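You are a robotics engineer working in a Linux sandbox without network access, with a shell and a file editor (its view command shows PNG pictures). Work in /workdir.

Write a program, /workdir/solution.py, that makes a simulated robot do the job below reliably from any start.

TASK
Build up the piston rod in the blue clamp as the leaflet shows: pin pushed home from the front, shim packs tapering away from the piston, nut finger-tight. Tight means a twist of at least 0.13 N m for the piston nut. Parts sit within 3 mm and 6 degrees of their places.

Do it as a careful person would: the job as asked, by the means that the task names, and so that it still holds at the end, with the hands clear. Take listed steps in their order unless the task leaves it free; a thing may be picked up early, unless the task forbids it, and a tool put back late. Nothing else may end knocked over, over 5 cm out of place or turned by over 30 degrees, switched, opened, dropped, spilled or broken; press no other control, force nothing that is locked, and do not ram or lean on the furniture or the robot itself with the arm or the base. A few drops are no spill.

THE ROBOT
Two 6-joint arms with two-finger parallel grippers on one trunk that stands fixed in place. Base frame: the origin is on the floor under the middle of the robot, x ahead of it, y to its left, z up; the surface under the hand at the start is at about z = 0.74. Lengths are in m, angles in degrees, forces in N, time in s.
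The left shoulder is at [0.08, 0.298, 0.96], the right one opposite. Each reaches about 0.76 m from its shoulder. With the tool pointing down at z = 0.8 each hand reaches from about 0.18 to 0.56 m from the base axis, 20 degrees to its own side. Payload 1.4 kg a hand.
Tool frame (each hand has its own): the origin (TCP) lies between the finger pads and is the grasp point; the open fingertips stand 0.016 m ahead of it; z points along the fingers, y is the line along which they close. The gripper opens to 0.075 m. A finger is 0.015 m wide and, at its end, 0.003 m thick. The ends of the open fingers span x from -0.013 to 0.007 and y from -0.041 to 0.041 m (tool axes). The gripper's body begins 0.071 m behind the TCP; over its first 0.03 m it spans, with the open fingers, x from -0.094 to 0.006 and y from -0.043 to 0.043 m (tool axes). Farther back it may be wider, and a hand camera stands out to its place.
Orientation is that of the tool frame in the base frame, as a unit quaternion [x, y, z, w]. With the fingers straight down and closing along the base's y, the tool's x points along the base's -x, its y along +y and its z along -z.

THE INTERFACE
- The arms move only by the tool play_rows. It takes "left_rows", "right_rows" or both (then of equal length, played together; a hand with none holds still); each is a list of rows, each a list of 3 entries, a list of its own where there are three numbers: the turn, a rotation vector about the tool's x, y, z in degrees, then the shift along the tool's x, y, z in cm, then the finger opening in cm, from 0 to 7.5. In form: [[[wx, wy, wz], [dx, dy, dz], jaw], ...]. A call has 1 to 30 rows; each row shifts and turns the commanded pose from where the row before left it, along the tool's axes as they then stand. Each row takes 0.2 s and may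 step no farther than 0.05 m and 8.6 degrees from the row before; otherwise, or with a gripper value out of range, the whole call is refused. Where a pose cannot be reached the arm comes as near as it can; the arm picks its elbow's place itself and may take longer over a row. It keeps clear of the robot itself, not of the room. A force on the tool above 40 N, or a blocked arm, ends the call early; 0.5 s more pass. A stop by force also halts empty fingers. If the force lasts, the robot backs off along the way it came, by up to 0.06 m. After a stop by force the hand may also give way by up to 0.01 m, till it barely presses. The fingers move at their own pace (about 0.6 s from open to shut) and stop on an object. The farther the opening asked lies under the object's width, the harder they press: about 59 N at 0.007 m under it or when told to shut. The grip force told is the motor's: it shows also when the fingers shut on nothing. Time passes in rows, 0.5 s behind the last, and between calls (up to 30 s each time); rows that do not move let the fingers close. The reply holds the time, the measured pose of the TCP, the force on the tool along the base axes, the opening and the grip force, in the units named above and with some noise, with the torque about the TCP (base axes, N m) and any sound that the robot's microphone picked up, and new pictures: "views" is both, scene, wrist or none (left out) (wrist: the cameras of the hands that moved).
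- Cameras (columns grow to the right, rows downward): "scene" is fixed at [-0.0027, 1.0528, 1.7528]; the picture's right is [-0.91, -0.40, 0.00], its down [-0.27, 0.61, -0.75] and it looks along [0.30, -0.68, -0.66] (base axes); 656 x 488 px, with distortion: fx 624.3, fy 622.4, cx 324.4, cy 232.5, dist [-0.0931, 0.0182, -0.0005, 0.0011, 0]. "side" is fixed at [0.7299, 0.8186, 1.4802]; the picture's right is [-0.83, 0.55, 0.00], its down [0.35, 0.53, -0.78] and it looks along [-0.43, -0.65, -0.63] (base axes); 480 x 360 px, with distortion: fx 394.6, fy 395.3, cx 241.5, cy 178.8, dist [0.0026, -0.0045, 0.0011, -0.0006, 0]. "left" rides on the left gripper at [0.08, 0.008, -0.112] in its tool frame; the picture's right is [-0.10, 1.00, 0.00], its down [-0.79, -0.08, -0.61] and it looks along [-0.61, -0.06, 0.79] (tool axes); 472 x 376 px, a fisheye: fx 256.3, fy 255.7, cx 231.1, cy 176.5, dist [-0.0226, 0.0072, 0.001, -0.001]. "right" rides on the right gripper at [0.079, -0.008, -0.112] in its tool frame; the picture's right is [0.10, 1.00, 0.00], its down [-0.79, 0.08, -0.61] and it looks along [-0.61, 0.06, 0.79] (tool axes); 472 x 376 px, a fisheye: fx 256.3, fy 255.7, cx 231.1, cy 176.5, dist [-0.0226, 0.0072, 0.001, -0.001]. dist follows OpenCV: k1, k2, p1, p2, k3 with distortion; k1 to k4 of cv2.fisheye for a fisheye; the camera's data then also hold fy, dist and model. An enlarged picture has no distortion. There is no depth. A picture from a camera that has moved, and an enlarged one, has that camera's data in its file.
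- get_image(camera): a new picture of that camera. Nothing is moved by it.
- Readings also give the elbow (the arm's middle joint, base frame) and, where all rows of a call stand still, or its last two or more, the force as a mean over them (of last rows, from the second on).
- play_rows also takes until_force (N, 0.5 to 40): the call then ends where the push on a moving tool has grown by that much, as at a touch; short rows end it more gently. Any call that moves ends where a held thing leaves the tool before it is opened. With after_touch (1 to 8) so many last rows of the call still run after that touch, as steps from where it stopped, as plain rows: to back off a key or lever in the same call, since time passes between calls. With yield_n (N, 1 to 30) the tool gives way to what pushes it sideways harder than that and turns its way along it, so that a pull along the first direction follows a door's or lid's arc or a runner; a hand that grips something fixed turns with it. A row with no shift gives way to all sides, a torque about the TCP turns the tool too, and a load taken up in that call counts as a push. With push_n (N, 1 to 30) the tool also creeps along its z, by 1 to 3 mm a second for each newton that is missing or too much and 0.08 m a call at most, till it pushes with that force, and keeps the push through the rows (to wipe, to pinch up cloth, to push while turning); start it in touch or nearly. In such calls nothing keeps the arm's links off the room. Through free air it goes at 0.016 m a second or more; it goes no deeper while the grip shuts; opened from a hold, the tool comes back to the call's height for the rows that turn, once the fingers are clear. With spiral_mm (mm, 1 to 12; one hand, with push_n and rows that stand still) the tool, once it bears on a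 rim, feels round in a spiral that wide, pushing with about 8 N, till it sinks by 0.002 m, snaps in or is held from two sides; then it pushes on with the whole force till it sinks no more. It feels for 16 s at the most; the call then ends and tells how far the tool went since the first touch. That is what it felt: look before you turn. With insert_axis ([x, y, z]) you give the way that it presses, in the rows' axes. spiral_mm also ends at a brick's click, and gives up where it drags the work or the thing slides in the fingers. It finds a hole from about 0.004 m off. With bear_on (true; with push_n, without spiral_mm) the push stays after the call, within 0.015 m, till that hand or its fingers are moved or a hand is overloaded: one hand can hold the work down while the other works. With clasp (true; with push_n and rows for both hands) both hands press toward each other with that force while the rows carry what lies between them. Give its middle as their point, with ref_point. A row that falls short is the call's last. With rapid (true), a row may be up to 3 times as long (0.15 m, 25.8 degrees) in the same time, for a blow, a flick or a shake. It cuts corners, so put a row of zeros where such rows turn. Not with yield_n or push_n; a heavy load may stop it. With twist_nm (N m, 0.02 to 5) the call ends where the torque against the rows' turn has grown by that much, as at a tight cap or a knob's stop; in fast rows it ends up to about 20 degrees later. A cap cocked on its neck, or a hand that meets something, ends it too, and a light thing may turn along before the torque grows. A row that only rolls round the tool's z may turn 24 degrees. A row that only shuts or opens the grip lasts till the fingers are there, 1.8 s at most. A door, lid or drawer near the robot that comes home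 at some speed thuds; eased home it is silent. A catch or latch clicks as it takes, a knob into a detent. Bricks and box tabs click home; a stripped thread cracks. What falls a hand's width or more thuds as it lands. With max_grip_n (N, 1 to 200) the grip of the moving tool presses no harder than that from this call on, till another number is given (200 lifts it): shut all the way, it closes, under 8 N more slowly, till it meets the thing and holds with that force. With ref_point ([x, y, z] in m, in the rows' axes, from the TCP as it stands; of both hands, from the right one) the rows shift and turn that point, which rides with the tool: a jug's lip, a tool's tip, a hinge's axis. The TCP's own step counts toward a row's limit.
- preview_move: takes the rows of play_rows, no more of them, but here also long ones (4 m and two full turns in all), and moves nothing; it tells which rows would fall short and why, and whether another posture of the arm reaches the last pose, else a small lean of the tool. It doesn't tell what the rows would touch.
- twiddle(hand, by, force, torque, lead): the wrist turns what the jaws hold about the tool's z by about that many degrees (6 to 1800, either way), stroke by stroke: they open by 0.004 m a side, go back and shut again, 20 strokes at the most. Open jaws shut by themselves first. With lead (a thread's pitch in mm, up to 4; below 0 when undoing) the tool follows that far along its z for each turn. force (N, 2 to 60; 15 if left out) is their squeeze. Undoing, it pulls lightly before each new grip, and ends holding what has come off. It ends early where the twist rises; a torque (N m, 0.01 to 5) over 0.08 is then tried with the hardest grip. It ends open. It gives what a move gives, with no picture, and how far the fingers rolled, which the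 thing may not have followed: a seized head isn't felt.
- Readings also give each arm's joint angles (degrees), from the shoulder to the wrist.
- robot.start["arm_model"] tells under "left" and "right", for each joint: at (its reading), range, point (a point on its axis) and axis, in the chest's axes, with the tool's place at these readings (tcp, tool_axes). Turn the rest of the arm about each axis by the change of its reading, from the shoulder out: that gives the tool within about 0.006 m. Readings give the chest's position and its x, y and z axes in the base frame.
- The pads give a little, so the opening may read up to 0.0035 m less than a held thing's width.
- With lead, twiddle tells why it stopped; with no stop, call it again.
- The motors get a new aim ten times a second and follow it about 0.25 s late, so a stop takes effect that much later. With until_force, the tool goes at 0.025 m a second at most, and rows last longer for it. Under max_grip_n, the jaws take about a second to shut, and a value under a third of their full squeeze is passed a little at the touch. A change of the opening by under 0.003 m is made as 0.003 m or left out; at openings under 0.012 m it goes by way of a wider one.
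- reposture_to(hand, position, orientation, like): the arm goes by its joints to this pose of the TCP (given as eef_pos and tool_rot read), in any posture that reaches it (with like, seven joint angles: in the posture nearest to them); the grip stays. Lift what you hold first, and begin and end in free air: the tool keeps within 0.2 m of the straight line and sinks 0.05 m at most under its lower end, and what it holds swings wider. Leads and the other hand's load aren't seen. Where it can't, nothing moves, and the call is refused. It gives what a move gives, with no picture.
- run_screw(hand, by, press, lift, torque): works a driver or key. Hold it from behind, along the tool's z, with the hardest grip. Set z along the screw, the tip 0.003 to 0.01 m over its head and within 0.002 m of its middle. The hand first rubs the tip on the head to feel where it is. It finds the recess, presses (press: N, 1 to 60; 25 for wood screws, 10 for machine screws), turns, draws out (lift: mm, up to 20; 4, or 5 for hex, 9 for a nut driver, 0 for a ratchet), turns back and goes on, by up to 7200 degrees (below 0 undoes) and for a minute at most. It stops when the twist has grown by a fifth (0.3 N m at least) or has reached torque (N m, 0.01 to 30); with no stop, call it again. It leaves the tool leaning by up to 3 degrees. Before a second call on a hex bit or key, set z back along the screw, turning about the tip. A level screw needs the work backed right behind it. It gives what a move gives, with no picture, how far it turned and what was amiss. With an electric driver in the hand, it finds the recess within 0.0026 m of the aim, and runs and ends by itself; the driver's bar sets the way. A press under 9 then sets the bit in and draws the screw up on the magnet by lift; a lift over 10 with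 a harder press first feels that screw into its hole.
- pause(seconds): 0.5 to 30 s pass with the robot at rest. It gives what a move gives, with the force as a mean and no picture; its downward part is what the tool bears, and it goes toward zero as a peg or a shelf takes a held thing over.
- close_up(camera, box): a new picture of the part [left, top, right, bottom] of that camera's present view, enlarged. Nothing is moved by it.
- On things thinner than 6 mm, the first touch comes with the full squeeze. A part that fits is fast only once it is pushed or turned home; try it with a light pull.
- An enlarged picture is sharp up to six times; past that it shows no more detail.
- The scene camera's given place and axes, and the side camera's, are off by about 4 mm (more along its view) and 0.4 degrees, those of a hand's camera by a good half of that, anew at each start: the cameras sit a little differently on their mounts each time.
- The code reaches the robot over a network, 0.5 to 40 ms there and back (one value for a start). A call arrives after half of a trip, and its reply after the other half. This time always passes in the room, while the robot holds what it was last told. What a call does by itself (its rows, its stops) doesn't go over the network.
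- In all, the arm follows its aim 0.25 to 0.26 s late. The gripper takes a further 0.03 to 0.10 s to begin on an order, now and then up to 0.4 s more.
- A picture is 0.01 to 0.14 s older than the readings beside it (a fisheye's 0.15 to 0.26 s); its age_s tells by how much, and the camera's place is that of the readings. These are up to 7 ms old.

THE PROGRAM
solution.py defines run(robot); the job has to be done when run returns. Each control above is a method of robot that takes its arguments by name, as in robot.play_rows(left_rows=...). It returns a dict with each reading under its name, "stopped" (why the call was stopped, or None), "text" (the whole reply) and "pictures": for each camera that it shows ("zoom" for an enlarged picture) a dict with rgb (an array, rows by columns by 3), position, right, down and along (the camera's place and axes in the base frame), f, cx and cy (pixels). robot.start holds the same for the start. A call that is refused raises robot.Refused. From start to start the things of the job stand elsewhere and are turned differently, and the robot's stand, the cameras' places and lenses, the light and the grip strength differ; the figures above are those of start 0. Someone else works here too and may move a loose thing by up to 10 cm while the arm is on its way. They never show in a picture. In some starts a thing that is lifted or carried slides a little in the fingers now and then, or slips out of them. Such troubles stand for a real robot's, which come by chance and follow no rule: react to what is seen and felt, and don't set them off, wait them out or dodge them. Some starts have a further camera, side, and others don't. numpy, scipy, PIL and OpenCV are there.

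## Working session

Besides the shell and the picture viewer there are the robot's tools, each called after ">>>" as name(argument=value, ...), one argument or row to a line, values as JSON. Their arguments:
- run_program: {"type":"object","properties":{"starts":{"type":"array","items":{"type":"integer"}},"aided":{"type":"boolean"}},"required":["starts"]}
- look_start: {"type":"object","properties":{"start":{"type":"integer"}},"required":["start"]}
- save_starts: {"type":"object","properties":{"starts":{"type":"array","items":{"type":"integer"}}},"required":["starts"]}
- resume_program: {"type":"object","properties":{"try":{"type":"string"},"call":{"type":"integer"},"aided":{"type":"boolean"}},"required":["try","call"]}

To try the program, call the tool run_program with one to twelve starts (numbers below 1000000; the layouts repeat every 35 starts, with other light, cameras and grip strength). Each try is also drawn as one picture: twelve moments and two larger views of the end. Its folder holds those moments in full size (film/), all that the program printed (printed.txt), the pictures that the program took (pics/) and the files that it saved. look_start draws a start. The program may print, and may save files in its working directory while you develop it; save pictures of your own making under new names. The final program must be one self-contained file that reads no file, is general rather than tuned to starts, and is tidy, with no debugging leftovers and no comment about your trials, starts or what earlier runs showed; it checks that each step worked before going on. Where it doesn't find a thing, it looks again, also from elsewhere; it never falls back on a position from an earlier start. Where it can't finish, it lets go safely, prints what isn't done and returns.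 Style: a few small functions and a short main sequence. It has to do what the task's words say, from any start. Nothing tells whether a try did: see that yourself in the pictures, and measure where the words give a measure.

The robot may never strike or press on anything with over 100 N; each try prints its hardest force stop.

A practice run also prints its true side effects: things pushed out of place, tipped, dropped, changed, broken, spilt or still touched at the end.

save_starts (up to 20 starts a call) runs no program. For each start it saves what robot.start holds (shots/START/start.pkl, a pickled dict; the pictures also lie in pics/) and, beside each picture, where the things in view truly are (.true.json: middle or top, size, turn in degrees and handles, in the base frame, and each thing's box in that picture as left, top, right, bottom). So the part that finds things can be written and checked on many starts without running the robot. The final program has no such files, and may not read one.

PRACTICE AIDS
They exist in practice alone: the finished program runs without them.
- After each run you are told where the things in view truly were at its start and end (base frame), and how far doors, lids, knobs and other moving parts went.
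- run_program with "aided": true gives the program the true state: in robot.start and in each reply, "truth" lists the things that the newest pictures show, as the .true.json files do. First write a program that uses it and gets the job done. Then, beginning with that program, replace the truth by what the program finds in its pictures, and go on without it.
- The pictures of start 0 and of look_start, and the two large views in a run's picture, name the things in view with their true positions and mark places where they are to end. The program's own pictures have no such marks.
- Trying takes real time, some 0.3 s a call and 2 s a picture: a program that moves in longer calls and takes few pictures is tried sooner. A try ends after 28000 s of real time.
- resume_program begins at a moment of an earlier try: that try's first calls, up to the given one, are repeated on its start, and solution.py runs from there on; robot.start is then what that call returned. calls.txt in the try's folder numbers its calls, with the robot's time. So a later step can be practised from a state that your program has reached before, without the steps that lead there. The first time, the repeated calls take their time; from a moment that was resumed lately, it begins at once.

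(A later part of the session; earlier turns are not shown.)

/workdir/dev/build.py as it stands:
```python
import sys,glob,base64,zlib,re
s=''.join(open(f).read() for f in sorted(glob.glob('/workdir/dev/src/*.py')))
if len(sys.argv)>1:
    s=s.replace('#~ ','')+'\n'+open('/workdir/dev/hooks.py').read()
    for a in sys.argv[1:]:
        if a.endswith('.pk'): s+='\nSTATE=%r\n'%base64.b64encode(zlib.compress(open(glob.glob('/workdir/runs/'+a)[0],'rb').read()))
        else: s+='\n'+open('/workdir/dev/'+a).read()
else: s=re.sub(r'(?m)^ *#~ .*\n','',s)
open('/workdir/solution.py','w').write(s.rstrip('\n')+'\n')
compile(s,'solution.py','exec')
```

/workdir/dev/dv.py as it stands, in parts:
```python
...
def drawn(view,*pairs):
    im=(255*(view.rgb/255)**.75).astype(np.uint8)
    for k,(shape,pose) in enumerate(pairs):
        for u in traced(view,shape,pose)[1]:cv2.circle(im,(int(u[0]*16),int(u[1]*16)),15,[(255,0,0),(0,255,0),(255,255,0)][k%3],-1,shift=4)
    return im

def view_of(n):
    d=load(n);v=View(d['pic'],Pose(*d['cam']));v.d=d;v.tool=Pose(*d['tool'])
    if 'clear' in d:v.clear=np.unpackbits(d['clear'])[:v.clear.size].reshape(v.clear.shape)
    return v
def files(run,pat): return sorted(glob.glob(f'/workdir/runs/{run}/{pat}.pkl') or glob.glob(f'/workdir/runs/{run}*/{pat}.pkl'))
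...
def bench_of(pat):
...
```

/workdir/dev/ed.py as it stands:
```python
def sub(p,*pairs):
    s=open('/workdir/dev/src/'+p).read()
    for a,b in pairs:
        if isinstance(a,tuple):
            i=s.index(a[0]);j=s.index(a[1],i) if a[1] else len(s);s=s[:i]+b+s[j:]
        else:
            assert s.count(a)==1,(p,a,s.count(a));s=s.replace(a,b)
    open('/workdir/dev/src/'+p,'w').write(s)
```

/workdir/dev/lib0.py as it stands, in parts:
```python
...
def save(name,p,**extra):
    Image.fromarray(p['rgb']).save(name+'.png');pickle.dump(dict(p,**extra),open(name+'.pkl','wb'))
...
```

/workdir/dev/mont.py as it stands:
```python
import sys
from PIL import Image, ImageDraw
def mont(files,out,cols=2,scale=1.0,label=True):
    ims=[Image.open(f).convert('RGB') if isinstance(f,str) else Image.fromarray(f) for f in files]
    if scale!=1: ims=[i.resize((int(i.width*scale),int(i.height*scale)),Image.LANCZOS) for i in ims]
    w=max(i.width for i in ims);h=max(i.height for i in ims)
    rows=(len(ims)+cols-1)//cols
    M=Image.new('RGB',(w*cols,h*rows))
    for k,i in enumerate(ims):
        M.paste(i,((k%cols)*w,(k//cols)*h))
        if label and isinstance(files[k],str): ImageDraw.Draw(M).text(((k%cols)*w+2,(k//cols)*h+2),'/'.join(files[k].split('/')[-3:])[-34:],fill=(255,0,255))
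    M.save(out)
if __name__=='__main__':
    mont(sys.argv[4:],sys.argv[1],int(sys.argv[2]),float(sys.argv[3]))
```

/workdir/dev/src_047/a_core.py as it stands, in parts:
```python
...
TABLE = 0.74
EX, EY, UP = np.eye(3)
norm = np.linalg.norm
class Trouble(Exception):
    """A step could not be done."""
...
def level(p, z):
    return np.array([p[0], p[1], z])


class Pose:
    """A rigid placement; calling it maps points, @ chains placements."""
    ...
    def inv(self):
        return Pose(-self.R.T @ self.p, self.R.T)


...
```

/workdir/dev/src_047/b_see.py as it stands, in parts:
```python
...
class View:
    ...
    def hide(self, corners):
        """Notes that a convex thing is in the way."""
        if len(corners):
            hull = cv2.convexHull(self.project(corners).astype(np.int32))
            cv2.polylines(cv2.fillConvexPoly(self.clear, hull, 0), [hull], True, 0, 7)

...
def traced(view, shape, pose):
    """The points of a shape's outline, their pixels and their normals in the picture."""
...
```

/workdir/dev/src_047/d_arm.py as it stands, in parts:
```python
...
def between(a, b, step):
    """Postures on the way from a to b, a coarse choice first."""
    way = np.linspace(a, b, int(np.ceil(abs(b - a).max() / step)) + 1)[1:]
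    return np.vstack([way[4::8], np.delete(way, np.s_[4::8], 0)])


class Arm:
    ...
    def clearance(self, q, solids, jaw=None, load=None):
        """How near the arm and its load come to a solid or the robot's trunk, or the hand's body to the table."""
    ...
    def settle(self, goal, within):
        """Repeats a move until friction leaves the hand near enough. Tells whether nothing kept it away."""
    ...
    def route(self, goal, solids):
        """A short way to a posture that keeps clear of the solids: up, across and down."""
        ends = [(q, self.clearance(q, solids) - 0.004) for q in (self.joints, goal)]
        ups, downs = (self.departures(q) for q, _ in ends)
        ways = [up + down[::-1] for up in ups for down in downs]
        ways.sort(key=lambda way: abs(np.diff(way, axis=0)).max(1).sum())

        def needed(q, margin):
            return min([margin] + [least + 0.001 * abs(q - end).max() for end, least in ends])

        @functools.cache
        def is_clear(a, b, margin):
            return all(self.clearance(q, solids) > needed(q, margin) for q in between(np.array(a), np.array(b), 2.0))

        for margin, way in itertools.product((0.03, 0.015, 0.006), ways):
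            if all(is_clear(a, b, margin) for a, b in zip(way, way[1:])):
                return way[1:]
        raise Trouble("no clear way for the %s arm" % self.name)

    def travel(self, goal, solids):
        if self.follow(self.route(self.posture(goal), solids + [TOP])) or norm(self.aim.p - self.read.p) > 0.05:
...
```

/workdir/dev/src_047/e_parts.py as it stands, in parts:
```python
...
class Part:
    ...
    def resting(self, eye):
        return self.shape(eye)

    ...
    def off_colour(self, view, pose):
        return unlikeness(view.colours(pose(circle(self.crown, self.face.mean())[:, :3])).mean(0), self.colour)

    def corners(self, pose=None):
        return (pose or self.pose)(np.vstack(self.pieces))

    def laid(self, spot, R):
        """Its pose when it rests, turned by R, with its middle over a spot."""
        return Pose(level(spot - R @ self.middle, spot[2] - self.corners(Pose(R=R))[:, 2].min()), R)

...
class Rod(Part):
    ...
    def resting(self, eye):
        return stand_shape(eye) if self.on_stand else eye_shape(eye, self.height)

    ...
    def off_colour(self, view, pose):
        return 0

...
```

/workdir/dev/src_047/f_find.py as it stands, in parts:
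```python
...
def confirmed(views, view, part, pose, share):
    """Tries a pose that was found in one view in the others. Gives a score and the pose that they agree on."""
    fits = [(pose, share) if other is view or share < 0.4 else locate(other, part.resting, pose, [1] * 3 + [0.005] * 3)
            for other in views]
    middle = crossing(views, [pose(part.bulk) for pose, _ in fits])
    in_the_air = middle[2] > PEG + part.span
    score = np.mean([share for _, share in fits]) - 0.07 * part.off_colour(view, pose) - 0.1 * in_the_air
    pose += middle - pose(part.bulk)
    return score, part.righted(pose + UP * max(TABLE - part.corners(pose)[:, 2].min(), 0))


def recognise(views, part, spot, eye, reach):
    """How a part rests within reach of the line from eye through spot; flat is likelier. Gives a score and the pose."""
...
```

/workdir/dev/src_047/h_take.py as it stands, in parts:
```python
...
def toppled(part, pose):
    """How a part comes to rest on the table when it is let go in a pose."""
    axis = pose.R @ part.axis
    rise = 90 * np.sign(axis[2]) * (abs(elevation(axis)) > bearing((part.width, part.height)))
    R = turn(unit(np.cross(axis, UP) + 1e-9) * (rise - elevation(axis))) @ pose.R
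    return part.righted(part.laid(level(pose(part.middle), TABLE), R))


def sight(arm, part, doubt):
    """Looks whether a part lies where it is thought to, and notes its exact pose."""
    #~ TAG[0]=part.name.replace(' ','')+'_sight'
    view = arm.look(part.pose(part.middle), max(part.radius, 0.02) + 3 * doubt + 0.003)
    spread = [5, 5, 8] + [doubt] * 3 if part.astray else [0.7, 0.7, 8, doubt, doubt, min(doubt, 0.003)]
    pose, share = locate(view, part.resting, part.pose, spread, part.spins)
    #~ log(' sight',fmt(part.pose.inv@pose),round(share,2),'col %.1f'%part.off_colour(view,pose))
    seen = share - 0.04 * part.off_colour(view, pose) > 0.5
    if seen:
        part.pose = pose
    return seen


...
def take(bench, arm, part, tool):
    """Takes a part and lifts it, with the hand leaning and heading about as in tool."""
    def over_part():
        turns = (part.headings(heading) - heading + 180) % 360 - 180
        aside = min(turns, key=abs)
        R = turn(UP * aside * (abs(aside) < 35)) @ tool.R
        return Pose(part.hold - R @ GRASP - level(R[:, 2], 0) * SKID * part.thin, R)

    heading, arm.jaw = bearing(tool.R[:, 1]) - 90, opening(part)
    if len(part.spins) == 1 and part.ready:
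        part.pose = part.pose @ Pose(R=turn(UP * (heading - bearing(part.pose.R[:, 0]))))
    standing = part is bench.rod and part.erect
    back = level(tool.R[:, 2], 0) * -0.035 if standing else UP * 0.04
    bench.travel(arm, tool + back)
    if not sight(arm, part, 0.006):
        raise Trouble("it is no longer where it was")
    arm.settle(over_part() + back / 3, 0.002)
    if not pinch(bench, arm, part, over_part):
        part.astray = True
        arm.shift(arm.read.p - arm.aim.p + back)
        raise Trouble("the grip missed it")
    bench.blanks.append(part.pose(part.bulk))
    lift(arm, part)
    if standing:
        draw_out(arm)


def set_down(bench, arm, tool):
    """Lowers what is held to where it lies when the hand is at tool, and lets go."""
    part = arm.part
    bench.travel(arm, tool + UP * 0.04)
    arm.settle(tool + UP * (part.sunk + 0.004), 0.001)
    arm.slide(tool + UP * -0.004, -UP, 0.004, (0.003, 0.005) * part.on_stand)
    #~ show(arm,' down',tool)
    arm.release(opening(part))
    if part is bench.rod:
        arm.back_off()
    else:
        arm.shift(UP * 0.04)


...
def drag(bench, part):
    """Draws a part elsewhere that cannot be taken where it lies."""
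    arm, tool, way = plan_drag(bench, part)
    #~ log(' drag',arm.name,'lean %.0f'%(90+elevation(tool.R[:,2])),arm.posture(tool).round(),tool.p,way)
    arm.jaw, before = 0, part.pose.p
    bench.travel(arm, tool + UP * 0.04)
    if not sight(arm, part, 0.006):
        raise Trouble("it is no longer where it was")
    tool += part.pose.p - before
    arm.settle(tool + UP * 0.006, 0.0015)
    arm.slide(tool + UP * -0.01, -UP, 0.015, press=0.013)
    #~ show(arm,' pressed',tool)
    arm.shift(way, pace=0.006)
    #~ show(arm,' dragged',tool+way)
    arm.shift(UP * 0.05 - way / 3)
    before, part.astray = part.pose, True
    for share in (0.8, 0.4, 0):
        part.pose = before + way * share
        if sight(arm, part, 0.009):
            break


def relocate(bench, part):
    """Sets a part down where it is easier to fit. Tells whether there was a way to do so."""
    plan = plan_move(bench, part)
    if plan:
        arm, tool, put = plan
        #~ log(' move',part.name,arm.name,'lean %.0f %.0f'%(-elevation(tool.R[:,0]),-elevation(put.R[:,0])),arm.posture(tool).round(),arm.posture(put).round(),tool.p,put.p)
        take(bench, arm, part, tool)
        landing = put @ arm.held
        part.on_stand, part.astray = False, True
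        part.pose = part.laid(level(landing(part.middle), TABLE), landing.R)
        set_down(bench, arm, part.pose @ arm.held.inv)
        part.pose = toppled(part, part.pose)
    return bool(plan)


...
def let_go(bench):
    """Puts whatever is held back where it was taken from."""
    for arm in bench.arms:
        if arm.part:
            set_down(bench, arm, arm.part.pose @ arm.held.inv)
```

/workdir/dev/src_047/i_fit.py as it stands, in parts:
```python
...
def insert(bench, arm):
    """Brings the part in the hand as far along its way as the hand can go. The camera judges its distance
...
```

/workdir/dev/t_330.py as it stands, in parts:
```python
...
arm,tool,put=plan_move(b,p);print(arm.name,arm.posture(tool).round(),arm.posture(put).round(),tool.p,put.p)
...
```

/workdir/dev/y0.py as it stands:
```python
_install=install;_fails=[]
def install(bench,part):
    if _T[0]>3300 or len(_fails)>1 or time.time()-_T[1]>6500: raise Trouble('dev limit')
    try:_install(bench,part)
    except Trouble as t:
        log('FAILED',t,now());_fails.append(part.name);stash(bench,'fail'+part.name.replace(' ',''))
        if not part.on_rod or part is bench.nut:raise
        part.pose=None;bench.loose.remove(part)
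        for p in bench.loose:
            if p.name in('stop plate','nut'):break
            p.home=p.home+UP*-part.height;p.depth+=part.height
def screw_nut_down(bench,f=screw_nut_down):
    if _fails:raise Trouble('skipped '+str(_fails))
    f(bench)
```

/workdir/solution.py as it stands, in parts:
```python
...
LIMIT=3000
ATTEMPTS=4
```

View /workdir/tmp/a.jpg

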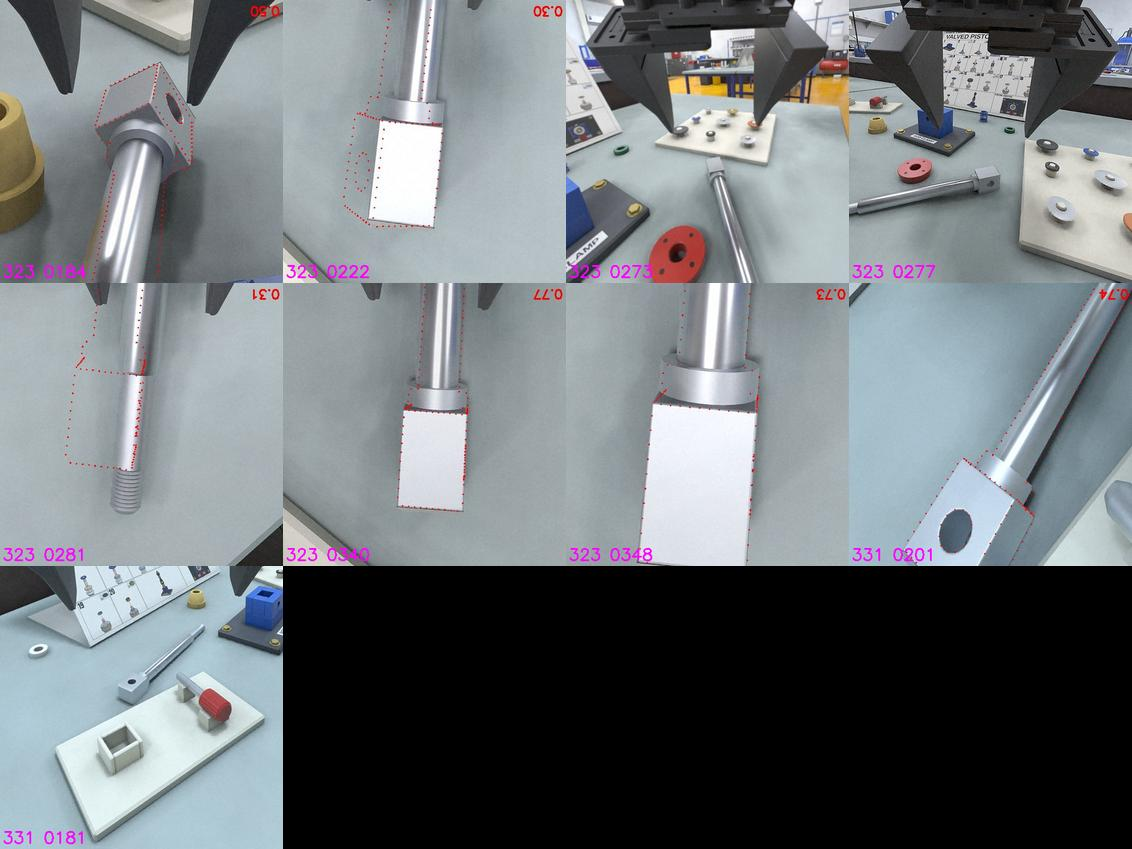

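```bash
cd /workdir/dev; cat > /tmp/e2.py <<'E'
import sys; sys.path.insert(0,'/workdir/dev')
from ed import sub
sub('d_arm.py',
(('        def needed(q, margin):','        raise Trouble("no clear way'),
'''        @functools.cache
        def is_clear(a, b, margin, flare):
            """Close to a tight end less than the margin will do; the need grows by flare for each degree from it."""
            return all(self.clearance(q, solids) > min(margin, *(room + flare * abs(q - end).max() for end, room in ends))
                       for q in between(np.array(a), np.array(b), 2.0))

        for needs, way in itertools.product(((0.03, 1e-3), (0.015, 1e-3), (0.006, 1e-3), (0.006, 1.5e-4)), ways):
            if all(is_clear(a, b, *needs) for a, b in zip(way, way[1:])):
                return way[1:]
'''),
('''min(margin, *(room + flare * abs(q - end).max() for end, room in ends))''','''min(margin, *(gap + flare * abs(q - end).max() for end, gap in ends))'''),
('''.max(1).sum())

''','''.max(1).sum())

'''))
sub('f_find.py',
('''    score = np.mean([share for _, share in fits]) - 0.07 * part.off_colour(view, pose) - 0.1 * in_the_air
''','''    unseen = 1 - len(traced(view, part.resting, pose)[0]) / len(part.resting(pose.inv(view.pose.p)))
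    score = np.mean([share for _, share in fits]) - 0.07 * part.off_colour(view, pose) - 0.1 * in_the_air - 0.3 * unseen
'''))
sub('h_take.py',
('''def sight(arm, part, doubt):''','''def sight(bench, arm, part, doubt):'''),
('''    spread = [5, 5, 8] + [doubt] * 3 if part.astray''','''    for other in bench.loose:
        if other.pose and norm(other.pose.p - part.pose.p) < 0.05 and other.is_nearer(view.pose.p, part):
            view.hide(other.corners())
    spread = [5, 5, 8] + [doubt] * 3 if part.astray'''),
('''        sight(arm, part, doubt)
''','''        sight(bench, arm, part, doubt)
'''),
('''    if not sight(arm, part, 0.006):
        raise Trouble("it is no longer where it was")
    arm.settle(over''','''    if not sight(bench, arm, part, 0.006):
        raise Trouble("it is no longer where it was")
    arm.settle(over'''),
('''    if not sight(arm, part, 0.006):
        raise Trouble("it is no longer where it was")
    tool +=''','''    if not sight(bench, arm, part, 0.006):
        raise Trouble("it is no longer where it was")
    tool +='''),
('''if sight(arm, part, 0.009):''','''if sight(bench, arm, part, 0.009):'''),
('''def set_down(bench, arm, tool):
    """Lowers what is held to where it lies when the hand is at tool, and lets go."""
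    part = arm.part
''','''def set_down(bench, arm, pose, stirs=()):
    """Lowers what is held to a pose, feeling round with the stirs if it catches, and lets go."""
    part, tool = arm.part, pose @ arm.held.inv
'''),
('''-UP, 0.004, (0.003, 0.005) * part.on_stand)''','''-UP, 0.004, stirs)'''),
('''        part.on_stand, part.astray = False, True
        part.pose = part.laid(level(landing(part.middle), TABLE), landing.R)
        set_down(bench, arm, part.pose @ arm.held.inv)
        part.pose = toppled(part, part.pose)
''','''        set_down(bench, arm, part.laid(level(landing(part.middle), TABLE), landing.R))
        part.pose, part.on_stand, part.astray = toppled(part, landing), False, True
'''),
('''set_down(bench, arm, arm.part.pose @ arm.held.inv)''','''set_down(bench, arm, arm.part.pose, (0.003, 0.005) * arm.part.on_stand)'''),
('''        if other.pose and norm(other.pose.p - part.pose.p) < 0.05 and other.is_nearer(view.pose.p, part):
''','''        way = other.pose(other.bulk) - part.pose(part.bulk) if other.pose else UP
        if norm(way) < 0.05 and way @ (view.pose.p - part.pose.p) > 0:
'''))
E
python3 /tmp/e2.py; sed -n '/    def route/,/no clear way/p' src/d_arm.py; sed -n '/^def sight/,/return seen/p' src/h_take.py; python3 t_330.py | tail -1 | cut -c1-600
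```

```text
    def route(self, goal, solids):
        """A short way to a posture that keeps clear of the solids: up, across and down."""
        ends = [(q, self.clearance(q, solids) - 0.004) for q in (self.joints, goal)]
        ups, downs = (self.departures(q) for q, _ in ends)
        ways = [up + down[::-1] for up in ups for down in downs]
        ways.sort(key=lambda way: abs(np.diff(way, axis=0)).max(1).sum())

        @functools.cache
        def is_clear(a, b, margin, flare):
            """Close to a tight end less than the margin will do; the need grows by flare for each degree from it."""
            return all(self.clearance(q, solids) > min(margin, *(gap + flare * abs(q - end).max() for end, gap in ends))
                       for q in between(np.array(a), np.array(b), 2.0))

        for needs, way in itertools.product(((0.03, 1e-3), (0.015, 1e-3), (0.006, 1e-3), (0.006, 1.5e-4)), ways):
            if all(is_clear(a, b, *needs) for a, b in zip(way, way[1:])):
                return way[1:]
        raise Trouble("no clear way for the %s arm" % self.name)
def sight(bench, arm, part, doubt):
    """Looks whether a part lies where it is thought to, and notes its exact pose."""
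    #~ TAG[0]=part.name.replace(' ','')+'_sight'
    view = arm.look(part.pose(part.middle), max(part.radius, 0.02) + 3 * doubt + 0.003)
    for other in bench.loose:
        way = other.pose(other.bulk) - part.pose(part.bulk) if other.pose else UP
        if norm(way) < 0.05 and way @ (view.pose.p - part.pose.p) > 0:
            view.hide(other.corners())
    spread = [5, 5, 8] + [doubt] * 3 if part.astray else [0.7, 0.7, 8, doubt, doubt, min(doubt, 0.003)]
    pose, share = locate(view, part.resting, part.pose, spread, part.spins)
    #~ log(' sight',fmt(part.pose.inv@pose),round(share,2),'col %.1f'%part.off_colour(view,pose))
    seen = share - 0.04 * part.off_colour(view, pose) > 0.5
    if seen:
        part.pose = pose
    return seen
((np.float64(-26.86721354058896), np.float64(39.73767902196697), np.float64(82.20345625231282), np.float64(15.611447624685212), np.float64(16.609948773190894), np.float64(-17.35564748341896)), (np.float64(-50.036834505966155), np.float64(30.105357740812664), np.float64(97.3657340189965), np.float64(13.218869914974086), np.float64(23.950803132931192), np.float64(-26.372180580182405)), (np.float64(-50.036834505966155), np.float64(37.89893024842321), np.float64(102.95965800254982), np.float64(-0.16862657618977295), np.float64(23.950803132931192), np.float64(-26.372180580182405)))
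```

```bash
cd /workdir/dev; cat > t_325.py <<'E'
from dv import *
import dv
b=bench_of('047_start325/state_seek1073.pk');p=b.loose[0]
dv.log=print
for n,P in(('1025',[0.5971,-0.3077,0.7471]),('1114',[0.5964,-0.3078,0.7475]),('1172',[0.5963,-0.3078,0.7475])):
    v=view_of(files('047_start325',n+'_*')[0]);p.pose=Pose(np.array(P)-p.middle);p.astray=True
    class A:look=lambda *a:v
    print(sight(b,A(),p,.006),p.pose.p)
    Image.fromarray(drawn(v,(p.resting,p.pose))).save(f'/tmp/s{n}.png')
r=Rod();r.on_stand=False
for st,ns,spot in(('323',('0273','0277'),[0.4017,-0.1725,0.75]),('323',('0332','0336'),[0.2746,-0.0452,0.75]),('323',('0176','0180'),[0.47,0.0183,0.75]),('331',('0178','0181'),[0.5929,0.3318,0.75])):
    vs=[view_of(f) for n in ns for f in files('047_start'+st,n+'_near')]
    for reach in(.016,.034):
        s,P=recognise(vs,r,np.array(spot),np.array(spot)+[0,0,.35],reach);print(st,len(vs),round(s,2),P(r.middle),P(r.bulk))
E
python3 t_325.py
```

```text
 sight [ 0.5 -1.  -2.5][-0.8 -0.7  0.8] 0.84 col 1.2
True [ 0.5976 -0.3087  0.7436]
 sight [-4.   3.   1.9][-4.2 -2.1 -0. ] 0.71 col 1.1
True [ 0.5924 -0.3048  0.7484]
 sight [-2.5  9.  -1.7][-6.1  2.9 -0.8] 0.62 col 3.8
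False [ 0.5963 -0.3078  0.7465]
323 2 0.72 [ 0.3931 -0.1737  0.7648] [ 0.3452 -0.1165  0.7571]
323 2 0.72 [ 0.3932 -0.1737  0.7657] [ 0.3456 -0.1162  0.7577]
323 2 0.81 [ 0.382  -0.1685  0.7533] [ 0.332  -0.1126  0.7524]
323 2 0.79 [ 0.3828 -0.1693  0.7532] [ 0.3328 -0.1133  0.7518]
323 2 0.65 [0.4851 0.105  0.7572] [0.4645 0.0329 0.754 ]
323 2 0.66 [0.4869 0.1037 0.7547] [0.4667 0.0316 0.7515]
331 2 0.66 [0.6058 0.3239 0.7497] [0.607  0.249  0.7507]
331 2 0.73 [0.6059 0.3282 0.764 ] [0.6121 0.2538 0.7566]
```

```bash
cd /workdir; tail -c 300 dev/y0.py; echo; grep -n ATTEMPTS dev/y0.py dev/hooks.py; sed -i 's/^ATTEMPTS=4/ATTEMPTS=6/' dev/y0.py; python3 dev/build.py; awk 'length>120{print FNR": "$0}' solution.py; python3 dev/build.py y0.py; cp -r dev/src dev/src_048
```

```text
       part.pose=None;bench.loose.remove(part)
        for p in bench.loose:
            if p.name in('stop plate','nut'):break
            p.home=p.home+UP*-part.height;p.depth+=part.height
def screw_nut_down(bench,f=screw_nut_down):
    if _fails:raise Trouble('skipped '+str(_fails))
    f(bench)
```

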